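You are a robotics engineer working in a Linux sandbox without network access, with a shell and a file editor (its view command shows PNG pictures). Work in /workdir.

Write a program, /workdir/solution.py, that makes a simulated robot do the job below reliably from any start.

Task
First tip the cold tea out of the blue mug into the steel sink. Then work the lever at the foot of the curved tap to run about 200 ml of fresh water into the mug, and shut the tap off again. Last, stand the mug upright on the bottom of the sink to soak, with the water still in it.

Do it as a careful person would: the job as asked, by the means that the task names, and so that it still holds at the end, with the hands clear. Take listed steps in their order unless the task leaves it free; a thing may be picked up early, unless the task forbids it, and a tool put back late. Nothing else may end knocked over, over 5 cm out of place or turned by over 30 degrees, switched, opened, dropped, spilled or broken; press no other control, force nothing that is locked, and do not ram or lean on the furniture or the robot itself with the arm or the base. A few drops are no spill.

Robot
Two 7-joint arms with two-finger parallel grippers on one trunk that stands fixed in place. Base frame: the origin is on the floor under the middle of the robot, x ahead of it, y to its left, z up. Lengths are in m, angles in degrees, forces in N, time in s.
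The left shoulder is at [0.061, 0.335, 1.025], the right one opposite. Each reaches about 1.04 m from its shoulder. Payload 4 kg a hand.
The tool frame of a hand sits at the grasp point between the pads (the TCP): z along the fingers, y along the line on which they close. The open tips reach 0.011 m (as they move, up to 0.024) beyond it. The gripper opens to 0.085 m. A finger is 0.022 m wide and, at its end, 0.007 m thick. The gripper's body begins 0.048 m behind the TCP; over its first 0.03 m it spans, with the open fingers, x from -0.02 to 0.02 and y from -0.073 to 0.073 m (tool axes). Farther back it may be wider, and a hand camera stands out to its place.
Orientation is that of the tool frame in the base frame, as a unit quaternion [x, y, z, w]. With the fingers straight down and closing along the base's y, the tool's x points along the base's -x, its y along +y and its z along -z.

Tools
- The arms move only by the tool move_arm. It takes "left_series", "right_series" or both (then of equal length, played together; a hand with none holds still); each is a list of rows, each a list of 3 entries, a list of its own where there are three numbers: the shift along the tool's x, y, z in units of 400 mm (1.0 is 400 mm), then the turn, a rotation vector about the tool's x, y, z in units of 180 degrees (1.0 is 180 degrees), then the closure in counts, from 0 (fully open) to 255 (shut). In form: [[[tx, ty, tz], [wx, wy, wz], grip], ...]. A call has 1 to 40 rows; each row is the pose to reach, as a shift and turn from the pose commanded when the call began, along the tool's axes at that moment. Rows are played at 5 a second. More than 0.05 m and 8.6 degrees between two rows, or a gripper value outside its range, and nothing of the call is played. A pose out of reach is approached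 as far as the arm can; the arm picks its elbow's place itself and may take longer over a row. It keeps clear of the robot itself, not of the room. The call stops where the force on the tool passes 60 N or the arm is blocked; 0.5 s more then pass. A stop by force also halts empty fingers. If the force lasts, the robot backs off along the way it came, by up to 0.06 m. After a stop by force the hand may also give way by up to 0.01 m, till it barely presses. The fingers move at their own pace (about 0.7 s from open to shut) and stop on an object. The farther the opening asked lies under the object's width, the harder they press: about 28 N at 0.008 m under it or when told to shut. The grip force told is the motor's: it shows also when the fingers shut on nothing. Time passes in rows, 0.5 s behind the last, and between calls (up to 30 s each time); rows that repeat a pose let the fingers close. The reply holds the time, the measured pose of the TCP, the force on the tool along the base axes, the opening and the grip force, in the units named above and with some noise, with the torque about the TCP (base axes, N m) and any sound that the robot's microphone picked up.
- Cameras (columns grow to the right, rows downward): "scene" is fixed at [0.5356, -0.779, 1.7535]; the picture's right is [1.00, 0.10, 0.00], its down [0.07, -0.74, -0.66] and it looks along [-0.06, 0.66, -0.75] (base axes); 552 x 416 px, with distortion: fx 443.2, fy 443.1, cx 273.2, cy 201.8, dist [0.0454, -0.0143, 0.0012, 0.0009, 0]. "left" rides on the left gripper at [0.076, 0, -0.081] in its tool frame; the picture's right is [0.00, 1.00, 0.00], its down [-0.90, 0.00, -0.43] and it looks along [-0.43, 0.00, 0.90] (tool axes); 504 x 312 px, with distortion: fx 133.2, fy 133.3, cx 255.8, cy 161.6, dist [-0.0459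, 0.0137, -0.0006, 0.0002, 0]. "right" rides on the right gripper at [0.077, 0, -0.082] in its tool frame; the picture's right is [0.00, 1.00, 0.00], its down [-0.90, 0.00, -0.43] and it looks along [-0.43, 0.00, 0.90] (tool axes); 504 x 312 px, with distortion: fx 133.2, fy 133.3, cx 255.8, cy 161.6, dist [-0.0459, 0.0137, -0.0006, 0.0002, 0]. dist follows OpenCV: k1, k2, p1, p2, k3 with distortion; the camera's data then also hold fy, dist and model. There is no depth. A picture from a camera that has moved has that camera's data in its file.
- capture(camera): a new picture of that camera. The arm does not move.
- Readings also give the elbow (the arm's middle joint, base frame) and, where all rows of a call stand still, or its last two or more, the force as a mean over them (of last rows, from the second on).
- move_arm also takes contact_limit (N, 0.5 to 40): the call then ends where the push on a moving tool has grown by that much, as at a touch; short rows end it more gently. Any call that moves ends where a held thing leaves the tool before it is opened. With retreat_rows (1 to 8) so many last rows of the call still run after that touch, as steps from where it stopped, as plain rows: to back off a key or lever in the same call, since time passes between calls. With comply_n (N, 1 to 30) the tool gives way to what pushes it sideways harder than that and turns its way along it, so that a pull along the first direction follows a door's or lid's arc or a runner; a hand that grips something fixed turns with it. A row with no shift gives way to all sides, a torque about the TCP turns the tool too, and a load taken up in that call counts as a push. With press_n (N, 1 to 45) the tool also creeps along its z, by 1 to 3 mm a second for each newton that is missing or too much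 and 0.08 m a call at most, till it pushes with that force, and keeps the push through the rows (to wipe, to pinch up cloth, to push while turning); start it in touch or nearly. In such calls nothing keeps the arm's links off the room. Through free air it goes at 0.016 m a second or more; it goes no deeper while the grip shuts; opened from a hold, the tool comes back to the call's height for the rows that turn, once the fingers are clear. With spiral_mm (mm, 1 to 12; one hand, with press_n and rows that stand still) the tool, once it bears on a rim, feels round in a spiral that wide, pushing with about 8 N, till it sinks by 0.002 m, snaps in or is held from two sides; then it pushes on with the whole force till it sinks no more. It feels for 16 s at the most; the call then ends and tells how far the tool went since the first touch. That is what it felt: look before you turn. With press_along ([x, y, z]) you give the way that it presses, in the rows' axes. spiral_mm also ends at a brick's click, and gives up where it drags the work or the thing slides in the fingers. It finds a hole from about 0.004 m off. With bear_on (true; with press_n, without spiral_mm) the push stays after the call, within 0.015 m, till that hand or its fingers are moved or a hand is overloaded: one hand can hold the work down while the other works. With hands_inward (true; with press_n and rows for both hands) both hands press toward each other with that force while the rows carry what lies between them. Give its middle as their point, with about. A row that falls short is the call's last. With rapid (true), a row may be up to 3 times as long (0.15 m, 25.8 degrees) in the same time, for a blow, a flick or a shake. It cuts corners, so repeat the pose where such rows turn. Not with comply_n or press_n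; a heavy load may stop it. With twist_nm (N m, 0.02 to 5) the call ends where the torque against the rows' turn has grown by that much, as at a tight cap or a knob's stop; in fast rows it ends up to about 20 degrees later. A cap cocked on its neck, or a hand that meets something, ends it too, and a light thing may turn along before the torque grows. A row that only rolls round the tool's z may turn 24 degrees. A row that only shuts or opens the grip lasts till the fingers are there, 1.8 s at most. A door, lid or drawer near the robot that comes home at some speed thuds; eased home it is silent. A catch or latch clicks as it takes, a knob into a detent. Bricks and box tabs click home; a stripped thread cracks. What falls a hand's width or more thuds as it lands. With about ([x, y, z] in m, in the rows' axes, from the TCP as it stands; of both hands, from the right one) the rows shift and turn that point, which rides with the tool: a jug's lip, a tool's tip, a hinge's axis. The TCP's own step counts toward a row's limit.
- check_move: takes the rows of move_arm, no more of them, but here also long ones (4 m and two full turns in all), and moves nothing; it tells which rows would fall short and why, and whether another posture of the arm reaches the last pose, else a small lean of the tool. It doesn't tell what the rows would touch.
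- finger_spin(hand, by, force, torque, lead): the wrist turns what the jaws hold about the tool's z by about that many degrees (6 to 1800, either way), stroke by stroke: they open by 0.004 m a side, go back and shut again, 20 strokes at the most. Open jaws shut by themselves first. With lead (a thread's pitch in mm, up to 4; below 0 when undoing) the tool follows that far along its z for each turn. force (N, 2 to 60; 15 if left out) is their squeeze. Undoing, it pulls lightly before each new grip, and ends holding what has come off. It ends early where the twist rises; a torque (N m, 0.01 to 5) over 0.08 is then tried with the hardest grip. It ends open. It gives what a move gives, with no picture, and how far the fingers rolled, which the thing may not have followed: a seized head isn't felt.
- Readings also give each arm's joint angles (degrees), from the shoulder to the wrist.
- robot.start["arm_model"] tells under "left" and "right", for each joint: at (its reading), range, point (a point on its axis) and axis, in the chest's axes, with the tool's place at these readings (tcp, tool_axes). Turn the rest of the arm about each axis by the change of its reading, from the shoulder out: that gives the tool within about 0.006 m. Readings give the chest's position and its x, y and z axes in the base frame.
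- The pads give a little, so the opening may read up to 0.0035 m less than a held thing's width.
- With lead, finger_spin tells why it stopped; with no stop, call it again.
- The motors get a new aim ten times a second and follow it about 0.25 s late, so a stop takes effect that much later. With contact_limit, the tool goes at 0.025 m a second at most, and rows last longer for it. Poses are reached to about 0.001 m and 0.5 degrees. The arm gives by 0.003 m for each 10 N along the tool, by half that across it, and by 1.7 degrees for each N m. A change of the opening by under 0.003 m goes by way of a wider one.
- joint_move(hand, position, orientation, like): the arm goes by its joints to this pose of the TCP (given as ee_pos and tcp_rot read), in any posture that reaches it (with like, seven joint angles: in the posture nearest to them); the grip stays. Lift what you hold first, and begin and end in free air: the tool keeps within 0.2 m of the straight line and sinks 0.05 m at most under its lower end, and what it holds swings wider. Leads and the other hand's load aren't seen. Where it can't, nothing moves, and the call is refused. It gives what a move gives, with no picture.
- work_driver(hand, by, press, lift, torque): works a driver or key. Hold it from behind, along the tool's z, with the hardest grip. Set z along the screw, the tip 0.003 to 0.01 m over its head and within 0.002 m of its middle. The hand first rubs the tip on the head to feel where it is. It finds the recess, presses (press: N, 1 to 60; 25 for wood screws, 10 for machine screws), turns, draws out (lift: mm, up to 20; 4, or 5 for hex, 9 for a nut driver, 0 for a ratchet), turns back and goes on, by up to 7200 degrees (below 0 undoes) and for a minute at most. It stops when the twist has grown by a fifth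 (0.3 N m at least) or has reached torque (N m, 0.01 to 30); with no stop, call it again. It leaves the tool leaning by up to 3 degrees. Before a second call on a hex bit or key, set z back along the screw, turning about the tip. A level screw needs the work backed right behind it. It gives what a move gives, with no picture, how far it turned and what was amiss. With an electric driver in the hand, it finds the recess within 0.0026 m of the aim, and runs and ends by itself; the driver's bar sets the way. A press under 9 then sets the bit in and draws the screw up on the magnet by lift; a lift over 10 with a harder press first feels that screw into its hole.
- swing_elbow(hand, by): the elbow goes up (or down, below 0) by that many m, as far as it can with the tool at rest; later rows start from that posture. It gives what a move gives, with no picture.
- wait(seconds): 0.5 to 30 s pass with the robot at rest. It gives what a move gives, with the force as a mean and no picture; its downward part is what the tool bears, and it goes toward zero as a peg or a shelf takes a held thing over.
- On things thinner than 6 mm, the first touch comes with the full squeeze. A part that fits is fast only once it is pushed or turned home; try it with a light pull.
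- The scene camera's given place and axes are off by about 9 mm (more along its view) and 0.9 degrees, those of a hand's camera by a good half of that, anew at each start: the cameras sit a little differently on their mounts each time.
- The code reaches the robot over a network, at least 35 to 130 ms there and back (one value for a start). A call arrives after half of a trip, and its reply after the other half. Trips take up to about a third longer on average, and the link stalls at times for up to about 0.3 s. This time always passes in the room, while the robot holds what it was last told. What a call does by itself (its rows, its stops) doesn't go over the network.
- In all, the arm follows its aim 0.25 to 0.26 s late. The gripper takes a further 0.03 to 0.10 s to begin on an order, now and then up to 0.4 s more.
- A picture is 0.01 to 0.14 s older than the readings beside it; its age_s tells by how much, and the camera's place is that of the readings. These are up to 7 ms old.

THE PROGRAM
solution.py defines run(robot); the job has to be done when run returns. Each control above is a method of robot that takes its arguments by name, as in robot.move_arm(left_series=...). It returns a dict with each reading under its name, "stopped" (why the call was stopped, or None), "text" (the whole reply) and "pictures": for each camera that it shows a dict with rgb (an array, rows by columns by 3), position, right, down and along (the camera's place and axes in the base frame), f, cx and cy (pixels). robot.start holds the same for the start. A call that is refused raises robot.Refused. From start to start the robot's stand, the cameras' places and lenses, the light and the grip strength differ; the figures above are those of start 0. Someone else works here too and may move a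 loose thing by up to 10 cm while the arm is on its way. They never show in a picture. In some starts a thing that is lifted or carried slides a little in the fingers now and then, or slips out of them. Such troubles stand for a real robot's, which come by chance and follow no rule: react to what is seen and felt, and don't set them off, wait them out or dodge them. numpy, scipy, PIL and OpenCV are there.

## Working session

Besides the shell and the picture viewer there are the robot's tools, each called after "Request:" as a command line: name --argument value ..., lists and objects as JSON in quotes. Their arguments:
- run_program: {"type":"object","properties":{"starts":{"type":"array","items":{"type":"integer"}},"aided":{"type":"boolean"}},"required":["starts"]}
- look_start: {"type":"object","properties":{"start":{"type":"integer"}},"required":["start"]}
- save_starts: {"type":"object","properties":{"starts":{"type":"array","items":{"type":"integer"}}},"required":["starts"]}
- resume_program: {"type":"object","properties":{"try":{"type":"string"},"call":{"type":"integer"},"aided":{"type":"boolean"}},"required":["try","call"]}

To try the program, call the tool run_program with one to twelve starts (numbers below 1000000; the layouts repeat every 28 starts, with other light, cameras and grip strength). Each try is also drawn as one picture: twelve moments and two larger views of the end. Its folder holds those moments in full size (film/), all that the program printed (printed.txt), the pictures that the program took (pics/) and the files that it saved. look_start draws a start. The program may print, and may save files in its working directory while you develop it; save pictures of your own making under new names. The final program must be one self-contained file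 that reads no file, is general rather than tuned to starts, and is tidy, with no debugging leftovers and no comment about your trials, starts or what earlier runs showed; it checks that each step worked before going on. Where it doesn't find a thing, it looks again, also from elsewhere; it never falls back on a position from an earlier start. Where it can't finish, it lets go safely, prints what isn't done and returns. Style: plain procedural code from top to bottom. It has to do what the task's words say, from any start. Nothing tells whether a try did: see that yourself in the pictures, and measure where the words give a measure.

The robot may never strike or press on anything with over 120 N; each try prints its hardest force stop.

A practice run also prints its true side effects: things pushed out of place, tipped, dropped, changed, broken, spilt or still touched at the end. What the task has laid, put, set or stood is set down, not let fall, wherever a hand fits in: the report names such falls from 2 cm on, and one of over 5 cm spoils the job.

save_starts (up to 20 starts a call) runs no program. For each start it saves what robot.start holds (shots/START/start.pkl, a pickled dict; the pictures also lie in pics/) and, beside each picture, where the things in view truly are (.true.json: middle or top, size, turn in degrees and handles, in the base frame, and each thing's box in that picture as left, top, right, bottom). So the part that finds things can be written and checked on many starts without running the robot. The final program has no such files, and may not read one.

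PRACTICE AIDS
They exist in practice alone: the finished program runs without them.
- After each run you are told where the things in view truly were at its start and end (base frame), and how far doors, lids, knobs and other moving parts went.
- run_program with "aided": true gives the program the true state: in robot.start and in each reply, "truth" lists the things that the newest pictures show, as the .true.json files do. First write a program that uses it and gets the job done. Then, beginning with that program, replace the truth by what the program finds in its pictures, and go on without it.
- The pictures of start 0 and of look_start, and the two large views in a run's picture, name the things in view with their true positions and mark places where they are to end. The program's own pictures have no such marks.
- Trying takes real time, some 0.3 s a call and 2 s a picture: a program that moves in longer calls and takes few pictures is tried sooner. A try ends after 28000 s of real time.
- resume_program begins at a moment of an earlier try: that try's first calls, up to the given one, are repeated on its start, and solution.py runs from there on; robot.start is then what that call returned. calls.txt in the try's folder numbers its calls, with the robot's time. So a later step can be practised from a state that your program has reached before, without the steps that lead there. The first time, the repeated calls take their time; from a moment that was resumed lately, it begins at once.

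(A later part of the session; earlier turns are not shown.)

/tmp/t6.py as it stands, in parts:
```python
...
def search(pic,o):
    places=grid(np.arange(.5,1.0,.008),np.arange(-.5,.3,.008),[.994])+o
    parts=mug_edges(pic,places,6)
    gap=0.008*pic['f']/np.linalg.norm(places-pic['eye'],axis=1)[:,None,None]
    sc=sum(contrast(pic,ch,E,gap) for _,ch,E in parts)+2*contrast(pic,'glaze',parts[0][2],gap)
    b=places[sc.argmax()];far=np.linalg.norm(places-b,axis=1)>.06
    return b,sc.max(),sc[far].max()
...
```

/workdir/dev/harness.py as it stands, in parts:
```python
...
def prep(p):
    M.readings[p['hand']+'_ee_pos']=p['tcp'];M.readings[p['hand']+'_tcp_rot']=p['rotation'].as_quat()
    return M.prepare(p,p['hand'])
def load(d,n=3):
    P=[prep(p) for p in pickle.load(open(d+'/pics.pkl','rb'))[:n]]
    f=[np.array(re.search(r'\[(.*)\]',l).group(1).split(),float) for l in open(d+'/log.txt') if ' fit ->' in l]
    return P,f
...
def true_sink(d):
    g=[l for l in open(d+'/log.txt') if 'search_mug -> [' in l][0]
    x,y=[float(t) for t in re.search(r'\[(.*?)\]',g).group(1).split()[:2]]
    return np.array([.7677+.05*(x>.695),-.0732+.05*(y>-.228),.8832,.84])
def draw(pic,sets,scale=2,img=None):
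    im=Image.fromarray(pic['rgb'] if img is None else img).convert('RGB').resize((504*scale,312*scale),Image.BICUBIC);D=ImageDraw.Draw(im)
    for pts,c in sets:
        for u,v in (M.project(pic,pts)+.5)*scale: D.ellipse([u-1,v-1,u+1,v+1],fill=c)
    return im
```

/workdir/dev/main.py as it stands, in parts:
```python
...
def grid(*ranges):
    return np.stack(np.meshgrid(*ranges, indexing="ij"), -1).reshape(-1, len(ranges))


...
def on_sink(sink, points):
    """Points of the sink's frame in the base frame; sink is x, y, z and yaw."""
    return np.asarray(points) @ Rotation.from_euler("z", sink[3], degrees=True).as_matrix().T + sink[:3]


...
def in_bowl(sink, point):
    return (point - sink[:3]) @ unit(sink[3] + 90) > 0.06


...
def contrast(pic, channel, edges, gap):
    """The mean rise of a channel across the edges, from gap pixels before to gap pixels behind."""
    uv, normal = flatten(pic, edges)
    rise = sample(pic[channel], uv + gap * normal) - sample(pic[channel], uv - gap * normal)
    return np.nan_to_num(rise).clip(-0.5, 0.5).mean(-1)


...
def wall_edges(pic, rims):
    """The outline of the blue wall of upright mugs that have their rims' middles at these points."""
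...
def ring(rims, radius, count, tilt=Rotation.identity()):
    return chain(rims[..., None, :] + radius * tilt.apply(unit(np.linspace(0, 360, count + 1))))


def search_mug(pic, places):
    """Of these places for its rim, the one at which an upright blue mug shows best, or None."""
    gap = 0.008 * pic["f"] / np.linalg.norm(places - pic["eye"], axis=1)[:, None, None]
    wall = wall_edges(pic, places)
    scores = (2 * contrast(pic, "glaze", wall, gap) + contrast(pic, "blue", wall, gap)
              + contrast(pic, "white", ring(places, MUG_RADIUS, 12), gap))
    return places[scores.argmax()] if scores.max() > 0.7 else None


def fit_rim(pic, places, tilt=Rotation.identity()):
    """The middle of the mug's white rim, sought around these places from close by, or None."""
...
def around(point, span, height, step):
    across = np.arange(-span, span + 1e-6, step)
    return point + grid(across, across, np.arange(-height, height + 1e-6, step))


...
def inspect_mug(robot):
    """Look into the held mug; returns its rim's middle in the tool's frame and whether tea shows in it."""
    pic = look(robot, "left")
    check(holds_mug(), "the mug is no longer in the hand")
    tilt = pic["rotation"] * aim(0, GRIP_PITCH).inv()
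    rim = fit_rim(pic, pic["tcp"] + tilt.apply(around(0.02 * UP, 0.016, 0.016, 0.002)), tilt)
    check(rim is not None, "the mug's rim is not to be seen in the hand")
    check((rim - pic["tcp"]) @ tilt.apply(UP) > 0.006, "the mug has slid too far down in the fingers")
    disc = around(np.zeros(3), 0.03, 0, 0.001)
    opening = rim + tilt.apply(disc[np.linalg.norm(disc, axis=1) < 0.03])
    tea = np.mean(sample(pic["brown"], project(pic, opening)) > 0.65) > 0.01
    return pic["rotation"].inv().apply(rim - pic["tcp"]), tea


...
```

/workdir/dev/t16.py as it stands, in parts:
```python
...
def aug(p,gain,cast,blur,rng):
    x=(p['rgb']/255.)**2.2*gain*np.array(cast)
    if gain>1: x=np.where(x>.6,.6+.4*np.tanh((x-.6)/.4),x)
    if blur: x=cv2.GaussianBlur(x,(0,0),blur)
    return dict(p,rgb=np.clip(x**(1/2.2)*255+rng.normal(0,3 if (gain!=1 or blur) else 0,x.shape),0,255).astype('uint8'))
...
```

```bash
cd /workdir/dev; cat > t18.py <<'E'
from t16 import *
ims=[]
for s in ('012_start109','013_start207','019_start503','013_start204'):
    d='/workdir/runs/'+s;raw=pickle.load(open(d+'/pics.pkl','rb'));T=true_sink(d);rng=np.random.default_rng(0)
    P=[prep(aug(p,2 if '204' not in s else 1,(1,1,1),0,rng)) for p in raw[:7]]
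    rimT=np.array([.67,-.249,.994])+T[:3]-[.7677,-.0732,.8832]
    r=M.search_mug(P[3],M.on_sink(T,M.grid(np.arange(-0.25,0.25,0.006),np.arange(-0.42,0.04,0.006),[M.BOARD_TOP+M.MUG_HEIGHT])))
    _f=M.fit
    def f(m,g,*a):
        x=_f(m,g,*a);print(s,'guess',(g-rimT)*1e3,'fit',(x[0]-rimT)*1e3,x[1]);ims.append(draw(P[5],[(M.ring(g,.038,48)[:,0],'red'),(M.ring(x[0],.038,48)[:,0],'lime')],3).crop((500,200,1000,700)));return x
    M.fit=f;M.fit_rim(P[5],M.around(r,.021,.021,.003));M.fit=_f
W=Image.new('RGB',(2000,500));[W.paste(im,(500*i,0)) for i,im in enumerate(ims)];W.save('/tmp/rim1.png')
# scores in the bowl
for d in sorted(glob.glob('/workdir/runs/016_*')+glob.glob('/workdir/runs/014_*')):
    raw=pickle.load(open(d+'/pics.pkl','rb'))
    L=open(d+'/log.txt').read().split('\n')
    T=[np.array(re.search(r'\[(.*)\]',l).group(1).split(),float) for l in L if ' fit ->' in l];T=[t for t in T if len(t)==10][-1][:4]
    out=[]
    for l in L:
        if 'search_mug' in l:
            t=float(l.split()[0]);p=[q for q in raw if abs(q['time']-t)<1.5 and q['hand']=='left']
            if not p: continue
            p=prep(p[-1]);bowl=M.in_bowl(T,p['tcp']) and (p['tcp']-T[:3])[1]>.15
            places=M.on_sink(T,M.grid(np.arange(-0.14,0.14,0.006),np.arange(0.08,0.31,0.006),[M.BOWL_BOTTOM+M.MUG_HEIGHT]) if bowl else M.grid(np.arange(-0.25,0.25,0.006),np.arange(-0.42,0.04,0.006),[M.BOARD_TOP+M.MUG_HEIGHT]))
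            gap=0.008*p['f']/np.linalg.norm(places-p['eye'],axis=1)[:,None,None];wall=M.wall_edges(p,places)
            sc=2*M.contrast(p,'glaze',wall,gap)+M.contrast(p,'blue',wall,gap)+M.contrast(p,'white',M.ring(places,M.MUG_RADIUS,12),gap)
            out.append(('B' if bowl else 'D')+'%.2f'%sc.max())
    print(d[-3:],' '.join(out))
E
python t18.py
```

```text
012_start109 guess [  0.2623 -20.7353  15.2   ] fit [ -4.7908 -17.6387  18.1395] 0.3020833333333333
013_start207 guess [  3.3496 -23.6467   9.2   ] fit [ -1.4249 -20.5923  13.0435] 0.3229166666666667
019_start503 guess [-2.7377  0.2647  3.2   ] fit [-1.3567 -1.1949  2.0759] 0.3645833333333333
013_start204 guess [-2.6498  0.2654  3.2   ] fit [-2.2383 -1.7336  0.7484] 0.8333333333333334
304 D1.12 D1.16
305 D1.04 D1.49
306 D1.07 D1.24
307 D1.13 D1.07 D0.47 D0.55 B0.66 D0.49 D0.53 B0.66 D0.47 D0.51 B0.57 D0.48 D0.53 B0.65 D0.48 D0.53 B0.64
308 D1.16 D0.61 D0.65 B0.43 D0.62 D0.64 B0.43 D0.62 D0.62 B0.43 D0.63 D0.66 B0.42 D0.61 D0.66 B0.42 D0.63 D0.62 B0.42
309 D1.13 D0.62 D0.57 B0.66 D0.59 D0.61 B0.64 D0.59 D0.59 B0.67 D0.59 D0.59 B0.67 D0.64 D0.59 B0.65 D0.59 D0.58 B0.67
310 D1.17 D0.49 D0.56 B1.33 D0.50 D0.56 B1.17 D0.51 D0.56 B1.25
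311 D1.05 D0.49 D0.53 B0.99
316 D1.20 D0.62 D0.66 B1.43 D0.61 D0.67 B1.47
317 D1.12 D0.54 D0.60 B1.51 D0.54 D0.57 B1.46
318 D1.12 D0.54 D0.62 B1.50
319 D1.07 D0.59 D0.58 B1.51
```

View /tmp/rim1.png

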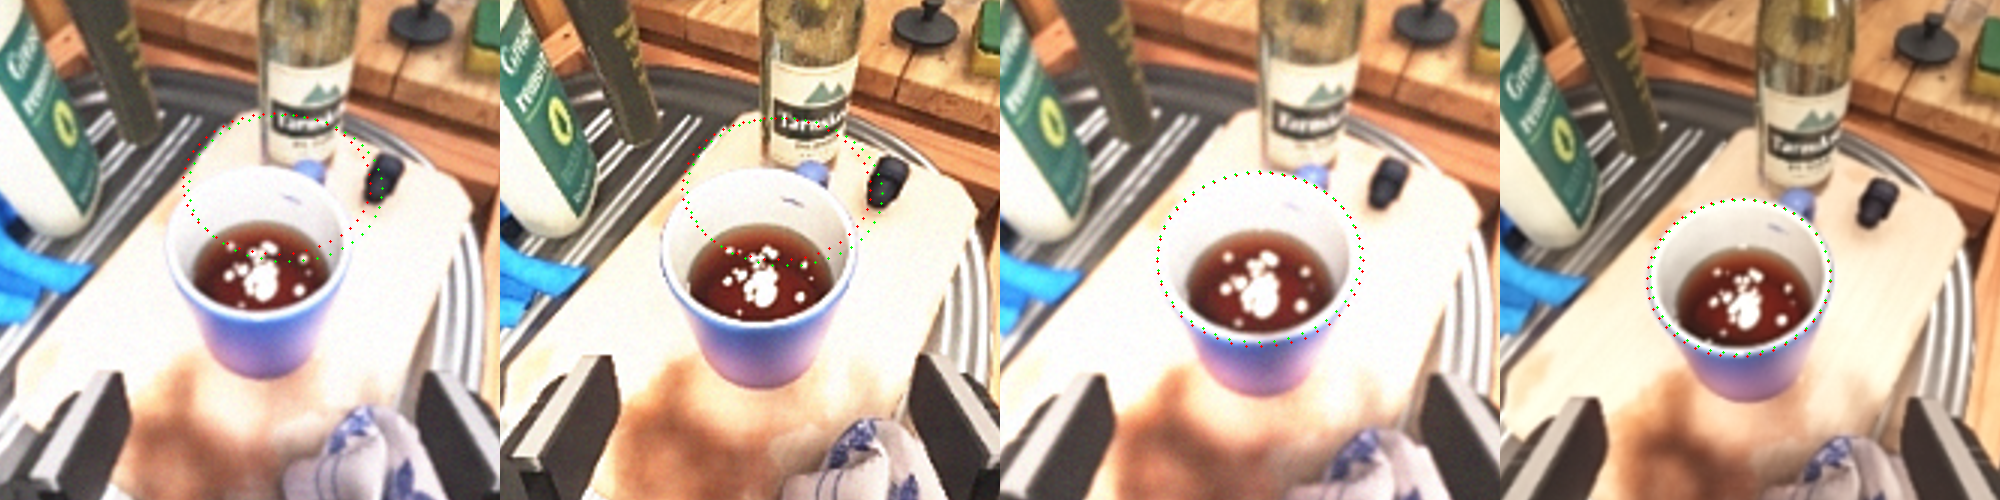

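```bash
cd /workdir/dev; sed -i 's/if scores.max() > 0.7 else None/if scores.max() > 0.75 else None/; s/project(pic, opening)) > 0.65) > 0.01/project(pic, opening)) > 0.75) > 0.01/' main.py; grep -n "> 0.75" main.py
sed -i 's/>0.65)/>0.75)/; s/for g,c,b in \[.*\]:/for g,c,b in [(1,(1,1,1),0),(1,(1.12,1,.88),0),(.5,(.88,1,1.12),0.7)]:/' t16.py; timeout 500 python t16.py | grep -v "in[0-9]"; cd ..; cp dev/main.py solution.py; python -m pyflakes solution.py 2>&1 | head; md5sum solution.py
```

```text
361:    return places[scores.argmax()] if scores.max() > 0.75 else None
406:    tea = np.mean(sample(pic["brown"], project(pic, opening)) > 0.75) > 0.01
27
gain 1 (1, 1, 1) blur 0
   search  fail  0  min 5.7 max 5.7 
   handle  fail  0  min -95.0 max -85.0 
   rim1    fail  0  min 0.5 max 2.2 
   rim2    fail  0  min 0.5 max 2.1 
   tea7    fail  0  min 7.4 max 27.7 
   tea8    fail  0  min 24.1 max 45.6 
   tea9    fail  0  min 0.0 max 0.0 
   tea10   fail  0  min 0.0 max 0.0 
   end     fail  0  min 2.4 max 11.0 
   cal     fail  1  min 1.0 max 1.0 ['500']
gain 1 (1.12, 1, 0.88) blur 0
   search  fail  0  min 5.7 max 5.7 
   handle  fail  0  min -95.0 max -85.0 
   rim1    fail  0  min 0.4 max 2.3 
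   rim2    fail  0  min 0.4 max 2.1 
   tea7    fail  0  min 14.1 max 32.9 
   tea8    fail  0  min 32.2 max 49.6 
   tea9    fail  0  min 0.0 max 0.0 
   tea10   fail  0  min 0.0 max 0.0 
   end     fail  0  min 2.6 max 11.1 
   cal     fail  1  min 1.0 max 1.0 ['500']
gain 0.5 (0.88, 1, 1.12) blur 0.7
   search  fail  0  min 0.5 max 6.3 
   handle  fail  0  min -95.0 max -85.0 
   rim1    fail  0  min 0.3 max 2.3 
   rim2    fail  0  min 0.4 max 2.1 
   tea7    fail  0  min 0.2 max 17.5 
   tea8    fail  0  min 14.2 max 35.5 
   tea9    fail  0  min 0.0 max 0.0 
   tea10   fail  0  min 0.0 max 0.0 
   end     fail  0  min 2.9 max 11.7 
   cal     fail  0  min 1.0 max 1.0 
python3.13: No module named pyflakes
cf5a5917f8d5aab1928652ad158abf99  solution.py
```

Request:
run_program --starts '[600,601,602,603,604,605]'

```text
start 600: the program ran to its end; ended at 212 s after 69 calls; force stops 0; side effects: none; picture: runs/020_start600/film.png
truly, at the start (base frame, m): mug middle [0.67, -0.268, 0.946], turned -90.0 degrees; sink bowl top [0.755, 0.12, 0.731], turned -90.0 degrees; plastic cup middle [0.532, 0.424, 0.901], turned -89.0 degrees; sponge middle [0.585, -0.65, 0.896]; plastic cup middle [0.633, 0.424, 0.901], turned -42.0 degrees; tall plastic cup middle [0.52, 0.522, 0.911], turned 36.0 degrees; tall plastic cup middle [0.597, 0.491, 0.911], turned 83.0 degrees; printed tea towel middle [0.562, -0.138, 0.901]; used plastic cup middle [0.65, -0.755, 0.944], turned -90.0 degrees; bottle stopper middle [0.638, -0.385, 0.911], turned -92.0 degrees; sink plug middle [0.67, -0.65, 0.898], turned -90.0 degrees
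truly, at the end (base frame, m): mug middle [0.836, 0.101, 0.778], turned -37.0 degrees; sink bowl top [0.755, 0.12, 0.731], turned -90.0 degrees; printed tea towel middle [0.562, -0.138, 0.901]; tap spout middle [0.916, -0.002, 1.117], turned to 0.0 degrees (shut 0.0, open 85.0); tap lever middle [0.867, -0.071, 0.95], turned to -0.0 degrees (shut 0.0, open 28.0); plastic cup middle [0.633, 0.424, 0.901], turned -42.0 degrees; beer bottle middle [0.708, -0.393, 1.011], turned -65.0 degrees; plastic cup middle [0.532, 0.424, 0.901], turned -89.0 degrees; bottle stopper middle [0.638, -0.385, 0.911], turned -94.0 degrees; plastic cup middle [0.753, 0.426, 0.901], turned 5.0 degrees; tall plastic cup middle [0.597, 0.491, 0.911], turned 83.0 degrees; soap bottle cap middle [0.853, -0.377, 1.143], turned -67.0 degrees; sponge middle [0.585, -0.65, 0.896]; spray trigger middle [0.845, -0.257, 1.127], turned to -0.0 degrees (shut 0.0, open 22.0); plastic cup middle [0.731, 0.499, 0.901], turned 177.0 degrees; chopping board middle [0.681, -0.283, 0.891], turned -95.0 degrees
truly, parts that move: spray trigger turns from 0 (shut) to 22 (open) degrees: -0 at the start, -0 to -0 on the way, -0 at the end; tap spout turns from 0 (shut) to 85 (open) degrees: 0 at the start, 0 to 0 on the way, 0 at the end; tap lever turns from 0 (shut) to 28 (open) degrees: 0 at the start, 0 to 3.8 on the way, -0 at the end
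Done: the tap is shut and the mug stands in the sink with about 202 ml of water.

start 601: the program ran to its end; ended at 214 s after 70 calls; force stops 0; side effects: none; picture: runs/020_start601/film.png
truly, at the start (base frame, m): mug middle [0.72, -0.218, 0.946], turned -90.0 degrees; sink bowl top [0.805, 0.17, 0.731], turned -90.0 degrees; sponge middle [0.635, -0.6, 0.896]; used plastic cup middle [0.635, -0.785, 0.944], turned -90.0 degrees; used plastic cup middle [0.7, -0.705, 0.944], turned -90.0 degrees
truly, at the end (base frame, m): mug middle [0.891, 0.147, 0.778], turned -37.0 degrees; sink bowl top [0.805, 0.17, 0.731], turned -90.0 degrees; tap spout middle [0.966, 0.048, 1.117], turned to 0.0 degrees (shut 0.0, open 85.0); printed tea towel middle [0.612, -0.088, 0.901]; tap lever middle [0.917, -0.021, 0.95], turned to 0.0 degrees (shut 0.0, open 28.0); plastic cup middle [0.683, 0.474, 0.901], turned -42.0 degrees; plastic cup middle [0.582, 0.474, 0.901], turned -89.0 degrees; beer bottle middle [0.758, -0.343, 1.011], turned -65.0 degrees; bottle stopper middle [0.688, -0.335, 0.911], turned -94.0 degrees; tall plastic cup middle [0.647, 0.541, 0.911], turned 83.0 degrees; sponge middle [0.635, -0.6, 0.896]; spray trigger middle [0.895, -0.207, 1.127], turned to -0.0 degrees (shut 0.0, open 22.0); chopping board middle [0.731, -0.233, 0.891], turned -95.0 degrees; microfibre cloth middle [0.926, -0.161, 0.905]
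truly, parts that move: tap spout turns from 0 (shut) to 85 (open) degrees: 0 at the start, 0 to 0 on the way, 0 at the end; tap lever turns from 0 (shut) to 28 (open) degrees: 0 at the start, 0 to 3.9 on the way, 0 at the end; spray trigger turns from 0 (shut) to 22 (open) degrees: -0 at the start, -0 to -0 on the way, -0 at the end
Done: the tap is shut and the mug stands in the sink with about 220 ml of water.

start 602: the program ran to its end; ended at 209 s after 69 calls; force stops 0; side effects: none; picture: runs/020_start602/film.png
truly, at the start (base frame, m): mug middle [0.67, -0.218, 0.946], turned -90.0 degrees; sink bowl top [0.755, 0.17, 0.731], turned -90.0 degrees; sponge middle [0.585, -0.6, 0.896]; plastic cup middle [0.532, 0.474, 0.901], turned -89.0 degrees; used plastic cup middle [0.585, -0.785, 0.944], turned -90.0 degrees; used plastic cup middle [0.65, -0.705, 0.944], turned -90.0 degrees; printed tea towel middle [0.562, -0.088, 0.901]; sink plug middle [0.67, -0.6, 0.898], turned -90.0 degrees; tall plastic cup middle [0.52, 0.572, 0.911], turned 36.0 degrees; tall plastic cup middle [0.597, 0.541, 0.911], turned 83.0 degrees; bottle stopper middle [0.638, -0.335, 0.911], turned -92.0 degrees
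truly, at the end (base frame, m): mug middle [0.838, 0.147, 0.778], turned -37.0 degrees; sink bowl top [0.755, 0.17, 0.731], turned -90.0 degrees; tap spout middle [0.916, 0.048, 1.117], turned to 0.0 degrees (shut 0.0, open 85.0); printed tea towel middle [0.562, -0.088, 0.901]; tap lever middle [0.867, -0.021, 0.95], turned to -0.0 degrees (shut 0.0, open 28.0); beer bottle middle [0.708, -0.343, 1.011], turned -65.0 degrees; bottle stopper middle [0.638, -0.335, 0.911], turned -94.0 degrees; sponge middle [0.585, -0.6, 0.896]; soap bottle cap middle [0.853, -0.327, 1.143], turned -67.0 degrees; spray trigger middle [0.845, -0.207, 1.127], turned to -0.0 degrees (shut 0.0, open 22.0); chopping board middle [0.681, -0.233, 0.891], turned -95.0 degrees; microfibre cloth middle [0.876, -0.161, 0.905]
truly, parts that move: tap spout turns from 0 (shut) to 85 (open) degrees: 0 at the start, 0 to 0 on the way, 0 at the end; tap lever turns from 0 (shut) to 28 (open) degrees: 0 at the start, 0 to 3.7 on the way, -0 at the end; spray trigger turns from 0 (shut) to 22 (open) degrees: -0 at the start, -0 to -0 on the way, -0 at the end
Done: the tap is shut and the mug stands in the sink with about 202 ml of water.

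start 603: the program ran to its end; ended at 214 s after 69 calls; force stops 0; side effects: none; picture: runs/020_start603/film.png
truly, at the start (base frame, m): mug middle [0.67, -0.268, 0.946], turned -90.0 degrees; sink bowl top [0.755, 0.12, 0.731], turned -90.0 degrees; sponge middle [0.585, -0.65, 0.896]; used plastic cup middle [0.585, -0.835, 0.944], turned -90.0 degrees
truly, at the end (base frame, m): mug middle [0.841, 0.099, 0.778], turned -37.0 degrees; sink bowl top [0.755, 0.12, 0.731], turned -90.0 degrees; tap spout middle [0.916, -0.002, 1.117], turned to 0.0 degrees (shut 0.0, open 85.0); printed tea towel middle [0.562, -0.138, 0.901]; tap lever middle [0.867, -0.071, 0.95], turned to 0.0 degrees (shut 0.0, open 28.0); plastic cup middle [0.633, 0.424, 0.901], turned -42.0 degrees; beer bottle middle [0.708, -0.393, 1.011], turned -65.0 degrees; plastic cup middle [0.532, 0.424, 0.901], turned -89.0 degrees; bottle stopper middle [0.638, -0.385, 0.911], turned -94.0 degrees; plastic cup middle [0.753, 0.426, 0.901], turned 5.0 degrees; soap bottle cap middle [0.853, -0.377, 1.143], turned -67.0 degrees; tall plastic cup middle [0.597, 0.491, 0.911], turned 83.0 degrees; spray trigger middle [0.845, -0.257, 1.127], turned to -0.0 degrees (shut 0.0, open 22.0); plastic cup middle [0.852, 0.429, 0.901], turned 52.0 degrees; sponge middle [0.585, -0.65, 0.896]; chopping board middle [0.681, -0.283, 0.891], turned -95.0 degrees
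truly, parts that move: spray trigger turns from 0 (shut) to 22 (open) degrees: -0 at the start, -0 to -0 on the way, -0 at the end; tap spout turns from 0 (shut) to 85 (open) degrees: 0 at the start, 0 to 0 on the way, 0 at the end; tap lever turns from 0 (shut) to 28 (open) degrees: 0 at the start, 0 to 3.8 on the way, 0 at the end; bucket handle turns from 0 (shut) to 214 (open) degrees: -0 at the start, -0 to -0 on the way, -0 at the end
Done: the tap is shut and the mug stands in the sink with about 211 ml of water.

start 604: the program ran to its end; ended at 208 s after 68 calls; force stops 0; side effects: none; picture: runs/020_start604/film.png
truly, at the start (base frame, m): mug middle [0.72, -0.218, 0.946], turned -90.0 degrees; sink bowl top [0.805, 0.17, 0.731], turned -90.0 degrees; plastic cup middle [0.582, 0.474, 0.901], turned -89.0 degrees; sponge middle [0.635, -0.6, 0.896]; used plastic cup middle [0.635, -0.785, 0.944], turned -90.0 degrees; printed tea towel middle [0.612, -0.088, 0.901]; tall plastic cup middle [0.57, 0.572, 0.911], turned 36.0 degrees; used plastic cup middle [0.7, -0.705, 0.944], turned -90.0 degrees
truly, at the end (base frame, m): mug middle [0.887, 0.149, 0.778], turned -37.0 degrees; sink bowl top [0.805, 0.17, 0.731], turned -90.0 degrees; printed tea towel middle [0.612, -0.088, 0.901]; tap spout middle [0.966, 0.048, 1.117], turned to 0.0 degrees (shut 0.0, open 85.0); tap lever middle [0.917, -0.02, 0.95], turned to 0.0 degrees (shut 0.0, open 28.0); plastic cup middle [0.582, 0.474, 0.901], turned -89.0 degrees; beer bottle middle [0.758, -0.343, 1.011], turned -65.0 degrees; bottle stopper middle [0.688, -0.335, 0.911], turned -94.0 degrees; plastic cup middle [0.902, 0.479, 0.901], turned 52.0 degrees; sponge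 middle [0.635, -0.6, 0.896]; spray trigger middle [0.895, -0.206, 1.127], turned to -0.0 degrees (shut 0.0, open 22.0); chopping board middle [0.731, -0.233, 0.891], turned -94.0 degrees; microfibre cloth middle [0.926, -0.161, 0.905]
truly, parts that move: tap spout turns from 0 (shut) to 85 (open) degrees: 0 at the start, 0 to 0 on the way, 0 at the end; tap lever turns from 0 (shut) to 28 (open) degrees: 0 at the start, 0 to 3.8 on the way, 0 at the end; spray trigger turns from 0 (shut) to 22 (open) degrees: -0 at the start, -0 to -0 on the way, -0 at the end
Done: the tap is shut and the mug stands in the sink with about 189 ml of water.

start 605: the program ran to its end; ended at 215 s after 70 calls; force stops 0; side effects: none; picture: runs/020_start605/film.png
truly, at the start (base frame, m): mug middle [0.67, -0.218, 0.946], turned -90.0 degrees; sink bowl top [0.755, 0.17, 0.731], turned -90.0 degrees; plastic cup middle [0.532, 0.474, 0.901], turned -89.0 degrees; sponge middle [0.585, -0.6, 0.896]; used plastic cup middle [0.585, -0.785, 0.944], turned -90.0 degrees; plastic cup middle [0.633, 0.474, 0.901], turned -42.0 degrees; printed tea towel middle [0.562, -0.088, 0.901]; used plastic cup middle [0.65, -0.705, 0.944], turned -90.0 degrees; tall plastic cup middle [0.52, 0.572, 0.911], turned 36.0 degrees; tall plastic cup middle [0.596, 0.542, 0.911], turned 83.0 degrees; sink plug middle [0.67, -0.6, 0.898], turned -90.0 degrees
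truly, at the end (base frame, m): mug middle [0.84, 0.147, 0.778], turned -37.0 degrees; sink bowl top [0.755, 0.17, 0.731], turned -90.0 degrees; printed tea towel middle [0.562, -0.088, 0.901]; tap spout middle [0.916, 0.048, 1.117], turned to 0.0 degrees (shut 0.0, open 85.0); tap lever middle [0.867, -0.02, 0.95], turned to 0.0 degrees (shut 0.0, open 28.0); plastic cup middle [0.633, 0.474, 0.901], turned -42.0 degrees; plastic cup middle [0.532, 0.474, 0.901], turned -89.0 degrees; beer bottle middle [0.708, -0.343, 1.011], turned -65.0 degrees; bottle stopper middle [0.638, -0.335, 0.911], turned -94.0 degrees; sponge middle [0.585, -0.6, 0.896]; soap bottle cap middle [0.853, -0.327, 1.143], turned -67.0 degrees; spray trigger middle [0.845, -0.206, 1.127], turned to -0.0 degrees (shut 0.0, open 22.0); chopping board middle [0.681, -0.233, 0.891], turned -94.0 degrees; microfibre cloth middle [0.876, -0.161, 0.905]
truly, parts that move: tap spout turns from 0 (shut) to 85 (open) degrees: 0 at the start, 0 to 0 on the way, 0 at the end; tap lever turns from 0 (shut) to 28 (open) degrees: 0 at the start, 0 to 3.6 on the way, 0 at the end; spray trigger turns from 0 (shut) to 22 (open) degrees: -0 at the start, -0 to -0 on the way, -0 at the end
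Done: the tap is shut and the mug stands in the sink with about 193 ml of water.
```

Request:
run_program --starts '[606,607,608,609,610,611]'

```text
start 606: the program ran to its end; ended at 212 s after 68 calls; force stops 0; side effects: none; picture: runs/021_start606/film.png
truly, at the start (base frame, m): mug middle [0.67, -0.268, 0.946], turned -90.0 degrees; sink bowl top [0.755, 0.12, 0.731], turned -90.0 degrees; sponge middle [0.585, -0.65, 0.896]; plastic cup middle [0.532, 0.424, 0.901], turned -89.0 degrees; printed tea towel middle [0.562, -0.138, 0.901]; used plastic cup middle [0.585, -0.835, 0.944], turned -90.0 degrees; used plastic cup middle [0.65, -0.755, 0.944], turned -90.0 degrees
truly, at the end (base frame, m): mug middle [0.836, 0.097, 0.778], turned -37.0 degrees; sink bowl top [0.755, 0.12, 0.731], turned -90.0 degrees; tap spout middle [0.916, -0.002, 1.117], turned to 0.0 degrees (shut 0.0, open 85.0); printed tea towel middle [0.562, -0.138, 0.901]; tap lever middle [0.867, -0.071, 0.95], turned to 0.0 degrees (shut 0.0, open 28.0); beer bottle middle [0.708, -0.393, 1.011], turned -65.0 degrees; bottle stopper middle [0.638, -0.385, 0.911], turned -94.0 degrees; soap bottle cap middle [0.853, -0.377, 1.143], turned -67.0 degrees; spray trigger middle [0.845, -0.257, 1.127], turned to -0.0 degrees (shut 0.0, open 22.0); sponge middle [0.585, -0.65, 0.896]; chopping board middle [0.681, -0.283, 0.891], turned -95.0 degrees; microfibre cloth middle [0.876, -0.211, 0.905]
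truly, parts that move: spray trigger turns from 0 (shut) to 22 (open) degrees: -0 at the start, -0 to -0 on the way, -0 at the end; tap spout turns from 0 (shut) to 85 (open) degrees: 0 at the start, 0 to 0 on the way, 0 at the end; tap lever turns from 0 (shut) to 28 (open) degrees: 0 at the start, 0 to 4.4 on the way, 0 at the end
Done: the tap is shut and the mug stands in the sink with about 219 ml of water.

start 607: the program ran to its end; ended at 220 s after 72 calls; force stops 0; side effects: none; picture: runs/021_start607/film.png
truly, at the start (base frame, m): mug middle [0.72, -0.218, 0.946], turned -90.0 degrees; sink bowl top [0.805, 0.17, 0.731], turned -90.0 degrees; printed tea towel middle [0.612, -0.088, 0.901]; sponge middle [0.635, -0.6, 0.896]
truly, at the end (base frame, m): mug middle [0.888, 0.148, 0.778], turned -36.0 degrees; sink bowl top [0.805, 0.17, 0.731], turned -90.0 degrees; tap spout middle [0.966, 0.048, 1.117], turned to 0.0 degrees (shut 0.0, open 85.0); printed tea towel middle [0.612, -0.088, 0.901]; tap lever middle [0.917, -0.021, 0.95], turned to 0.0 degrees (shut 0.0, open 28.0); plastic cup middle [0.683, 0.474, 0.901], turned -42.0 degrees; plastic cup middle [0.582, 0.474, 0.901], turned -89.0 degrees; beer bottle middle [0.758, -0.343, 1.011], turned -65.0 degrees; bottle stopper middle [0.688, -0.335, 0.911], turned -94.0 degrees; sponge middle [0.635, -0.6, 0.896]; spray trigger middle [0.895, -0.207, 1.127], turned to -0.0 degrees (shut 0.0, open 22.0); chopping board middle [0.731, -0.233, 0.891], turned -95.0 degrees; microfibre cloth middle [0.926, -0.161, 0.905]
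truly, parts that move: tap spout turns from 0 (shut) to 85 (open) degrees: 0 at the start, 0 to 0 on the way, 0 at the end; tap lever turns from 0 (shut) to 28 (open) degrees: 0 at the start, 0 to 3.2 on the way, 0 at the end; spray trigger turns from 0 (shut) to 22 (open) degrees: -0 at the start, -0 to -0 on the way, -0 at the end
Done: the tap is shut and the mug stands in the sink with about 218 ml of water.

start 608: the program ran to its end; ended at 212 s after 71 calls; force stops 0; side effects: none; picture: runs/021_start608/film.png
truly, at the start (base frame, m): mug middle [0.67, -0.218, 0.946], turned -90.0 degrees; sink bowl top [0.755, 0.17, 0.731], turned -90.0 degrees; printed tea towel middle [0.562, -0.088, 0.901]; sponge middle [0.585, -0.6, 0.896]; used plastic cup middle [0.585, -0.785, 0.944], turned -90.0 degrees; used plastic cup middle [0.65, -0.705, 0.944], turned -90.0 degrees
truly, at the end (base frame, m): mug middle [0.823, 0.149, 0.778], turned -40.0 degrees; sink bowl top [0.755, 0.17, 0.731], turned -90.0 degrees; tap spout middle [0.916, 0.048, 1.117], turned to 0.0 degrees (shut 0.0, open 85.0); printed tea towel middle [0.562, -0.088, 0.901]; tap lever middle [0.867, -0.021, 0.95], turned to 0.0 degrees (shut 0.0, open 28.0); beer bottle middle [0.708, -0.343, 1.011], turned -65.0 degrees; bottle stopper middle [0.638, -0.335, 0.911], turned -94.0 degrees; sponge middle [0.585, -0.6, 0.896]; soap bottle cap middle [0.853, -0.327, 1.143], turned -67.0 degrees; plastic cup middle [0.852, 0.479, 0.901], turned 52.0 degrees; spray trigger middle [0.845, -0.207, 1.127], turned to -0.0 degrees (shut 0.0, open 22.0); chopping board middle [0.681, -0.233, 0.891], turned -95.0 degrees; microfibre cloth middle [0.876, -0.161,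 0.905]
truly, parts that move: tap spout turns from 0 (shut) to 85 (open) degrees: 0 at the start, 0 to 0 on the way, 0 at the end; tap lever turns from 0 (shut) to 28 (open) degrees: 0 at the start, 0 to 3.2 on the way, 0 at the end; spray trigger turns from 0 (shut) to 22 (open) degrees: -0 at the start, -0 to -0 on the way, -0 at the end
Done: the tap is shut and the mug stands in the sink with about 190 ml of water.

start 609: the program ran to its end; ended at 247 s after 93 calls; force stops 0; side effects: none; picture: runs/021_start609/film.png
truly, at the start (base frame, m): mug middle [0.67, -0.268, 0.946], turned -90.0 degrees; sink bowl top [0.755, 0.12, 0.731], turned -90.0 degrees; plastic cup middle [0.532, 0.424, 0.901], turned -89.0 degrees; sponge middle [0.585, -0.65, 0.896]; printed tea towel middle [0.562, -0.138, 0.901]; used plastic cup middle [0.585, -0.835, 0.944], turned -90.0 degrees; used plastic cup middle [0.65, -0.755, 0.944], turned -90.0 degrees; tall plastic cup middle [0.597, 0.491, 0.911], turned 83.0 degrees; tall plastic cup middle [0.52, 0.522, 0.911], turned 36.0 degrees; bottle stopper middle [0.638, -0.385, 0.911], turned -92.0 degrees; sink plug middle [0.67, -0.65, 0.898], turned -90.0 degrees
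truly, at the end (base frame, m): mug middle [0.832, 0.096, 0.778], turned -37.0 degrees; sink bowl top [0.755, 0.12, 0.731], turned -90.0 degrees; tap spout middle [0.916, -0.002, 1.117], turned to 0.0 degrees (shut 0.0, open 85.0); printed tea towel middle [0.562, -0.138, 0.901]; tap lever middle [0.867, -0.071, 0.95], turned to 0.0 degrees (shut 0.0, open 28.0); beer bottle middle [0.708, -0.393, 1.011], turned -65.0 degrees; plastic cup middle [0.532, 0.424, 0.901], turned -89.0 degrees; bottle stopper middle [0.638, -0.385, 0.911], turned -94.0 degrees; soap bottle cap middle [0.853, -0.377, 1.143], turned -67.0 degrees; plastic cup middle [0.852, 0.429, 0.901], turned 52.0 degrees; spray trigger middle [0.845, -0.257, 1.127], turned to -0.0 degrees (shut 0.0, open 22.0); sponge middle [0.585, -0.65, 0.896]; chopping board middle [0.681, -0.283, 0.891], turned -95.0 degrees; microfibre cloth middle [0.876, -0.211, 0.905]
truly, parts that move: spray trigger turns from 0 (shut) to 22 (open) degrees: -0 at the start, -0 to -0 on the way, -0 at the end; tap spout turns from 0 (shut) to 85 (open) degrees: 0 at the start, 0 to 0 on the way, 0 at the end; tap lever turns from 0 (shut) to 28 (open) degrees: 0 at the start, 0 to 3.6 on the way, 0 at the end
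Trouble: the mug's rim is not to be seen in the hand.
Done: the tap is shut and the mug stands in the sink with about 200 ml of water.

start 610: the program ran to its end; ended at 210 s after 68 calls; force stops 0; side effects: none; picture: runs/021_start610/film.png
truly, at the start (base frame, m): mug middle [0.72, -0.218, 0.946], turned -90.0 degrees; sink bowl top [0.805, 0.17, 0.731], turned -90.0 degrees; sponge middle [0.635, -0.6, 0.896]; plastic cup middle [0.582, 0.474, 0.901], turned -89.0 degrees; used plastic cup middle [0.635, -0.785, 0.944], turned -90.0 degrees; used plastic cup middle [0.7, -0.705, 0.944], turned -90.0 degrees
truly, at the end (base frame, m): mug middle [0.889, 0.147, 0.778], turned -37.0 degrees; sink bowl top [0.805, 0.17, 0.731], turned -90.0 degrees; tap spout middle [0.966, 0.048, 1.117], turned to 0.0 degrees (shut 0.0, open 85.0); printed tea towel middle [0.612, -0.088, 0.901]; tap lever middle [0.917, -0.02, 0.95], turned to 0.0 degrees (shut 0.0, open 28.0); beer bottle middle [0.758, -0.343, 1.011], turned -65.0 degrees; bottle stopper middle [0.688, -0.335, 0.911], turned -94.0 degrees; sponge middle [0.635, -0.6, 0.896]; spray trigger middle [0.895, -0.206, 1.127], turned to -0.0 degrees (shut 0.0, open 22.0); chopping board middle [0.731, -0.233, 0.891], turned -95.0 degrees; microfibre cloth middle [0.926, -0.161, 0.905]
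truly, parts that move: tap spout turns from 0 (shut) to 85 (open) degrees: 0 at the start, 0 to 0 on the way, 0 at the end; tap lever turns from 0 (shut) to 28 (open) degrees: 0 at the start, 0 to 4 on the way, 0 at the end; spray trigger turns from 0 (shut) to 22 (open) degrees: -0 at the start, -0 to -0 on the way, -0 at the end
Done: the tap is shut and the mug stands in the sink with about 200 ml of water.

start 611: the program ran to its end; ended at 215 s after 69 calls; force stops 0; side effects: none; picture: runs/021_start611/film.png
truly, at the start (base frame, m): mug middle [0.67, -0.218, 0.946], turned -90.0 degrees; sink bowl top [0.755, 0.17, 0.731], turned -90.0 degrees; plastic cup middle [0.532, 0.474, 0.901], turned -89.0 degrees; sponge middle [0.585, -0.6, 0.896]; plastic cup middle [0.633, 0.474, 0.901], turned -42.0 degrees; printed tea towel middle [0.562, -0.088, 0.901]; tall plastic cup middle [0.52, 0.572, 0.911], turned 36.0 degrees; tall plastic cup middle [0.597, 0.541, 0.911], turned 83.0 degrees; used plastic cup middle [0.585, -0.785, 0.944], turned -90.0 degrees; used plastic cup middle [0.65, -0.705, 0.944], turned -90.0 degrees
truly, at the end (base frame, m): mug middle [0.837, 0.147, 0.778], turned -37.0 degrees; sink bowl top [0.755, 0.17, 0.731], turned -90.0 degrees; tap spout middle [0.916, 0.048, 1.117], turned to 0.0 degrees (shut 0.0, open 85.0); printed tea towel middle [0.562, -0.088, 0.901]; tap lever middle [0.867, -0.021, 0.95], turned to 0.0 degrees (shut 0.0, open 28.0); plastic cup middle [0.633, 0.474, 0.901], turned -42.0 degrees; plastic cup middle [0.532, 0.474, 0.901], turned -89.0 degrees; beer bottle middle [0.708, -0.343, 1.011], turned -65.0 degrees; plastic cup middle [0.753, 0.476, 0.901], turned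 5.0 degrees; bottle stopper middle [0.638, -0.335, 0.911], turned -94.0 degrees; sponge middle [0.585, -0.6, 0.896]; soap bottle cap middle [0.853, -0.327, 1.143], turned -67.0 degrees; plastic cup middle [0.852, 0.479, 0.901], turned 52.0 degrees; spray trigger middle [0.845, -0.207, 1.127], turned to -0.0 degrees (shut 0.0, open 22.0); chopping board middle [0.681, -0.233, 0.891], turned -95.0 degrees; microfibre cloth middle [0.876, -0.161, 0.905]
truly, parts that move: tap spout turns from 0 (shut) to 85 (open) degrees: 0 at the start, 0 to 0 on the way, 0 at the end; tap lever turns from 0 (shut) to 28 (open) degrees: 0 at the start, 0 to 3.9 on the way, 0 at the end; spray trigger turns from 0 (shut) to 22 (open) degrees: -0 at the start, -0 to -0 on the way, -0 at the end
Done: the tap is shut and the mug stands in the sink with about 213 ml of water.
```

```bash
cd /workdir; ls runs/021_start609 runs/021_start609/pics | head -60; sed -n 20,45p runs/021_start609/calls.txt | cut -c1-200; python - <<'E'
import glob
from PIL import Image,ImageDraw
def sheet(files,labels,out,crop,cols,scale=2):
    w,h=(crop[2]-crop[0])*scale,(crop[3]-crop[1])*scale
    W=Image.new('RGB',(w*cols,h*((len(files)+cols-1)//cols)))
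    for i,(f,l) in enumerate(zip(files,labels)):
        im=Image.open(f).convert('RGB').crop(crop).resize((w,h),Image.BICUBIC);ImageDraw.Draw(im).text((4,4),l,fill='yellow');W.paste(im,(w*(i%cols),h*(i//cols)))
    W.save(out)
D=sorted(glob.glob('runs/02[01]_start6*'))
sheet([sorted(glob.glob(d+'/pics/*left.png'))[-1] for d in D],[d[-3:] for d in D],'/tmp/ends.png',(190,70,330,210),6,2)
F=[];L=[]
for s in ('608','609'):
    f=sorted(glob.glob('runs/021_start%s/pics/*left.png'%s))
    f=f[5:]; F+=f; L+=[s+' '+x.split('/')[-1] for x in f]
sheet(F,L,'/tmp/slides.png',(150,70,360,280),6,1)
E
```

```text
runs/021_start609:
calls.txt
film
film.png
pics
printed.txt
solution.py

runs/021_start609/pics:
000_left.json
000_left.png
000_right.json
000_right.png
000_scene.json
000_scene.png
004_right.json
004_right.png
008_left.json
008_left.png
012_left.json
012_left.png
015_left.json
015_left.png
018_right.json
018_right.png
022_left.json
022_left.png
025_left.json
025_left.png
031_left.json
031_left.png
043_left.json
043_left.png
045_right.json
045_right.png
049_left.json
049_left.png
052_left.json
052_left.png
058_left.json
058_left.png
062_left.json
062_left.png
071_left.json
071_left.png
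079_left.json
079_left.png
115_left.json
115_left.png
20 50.8 s capture
21 53.9 s move_arm
22 55.5 s move_arm
23 57.2 s move_arm
24 58.0 s move_arm
25 58.0 s capture
26 59.1 s move_arm
27 62.9 s move_arm
28 64.3 s move_arm
29 66.3 s move_arm
30 67.8 s move_arm
31 69.0 s joint_move
32 70.2 s move_arm
33 71.0 s move_arm
34 71.1 s capture
35 72.0 s move_arm
36 72.0 s capture
37 78.3 s move_arm
38 79.0 s move_arm
39 79.1 s capture
40 81.2 s move_arm
41 82.0 s move_arm
42 82.0 s capture
43 85.1 s move_arm
44 86.5 s move_arm
45 88.2 s move_arm
```

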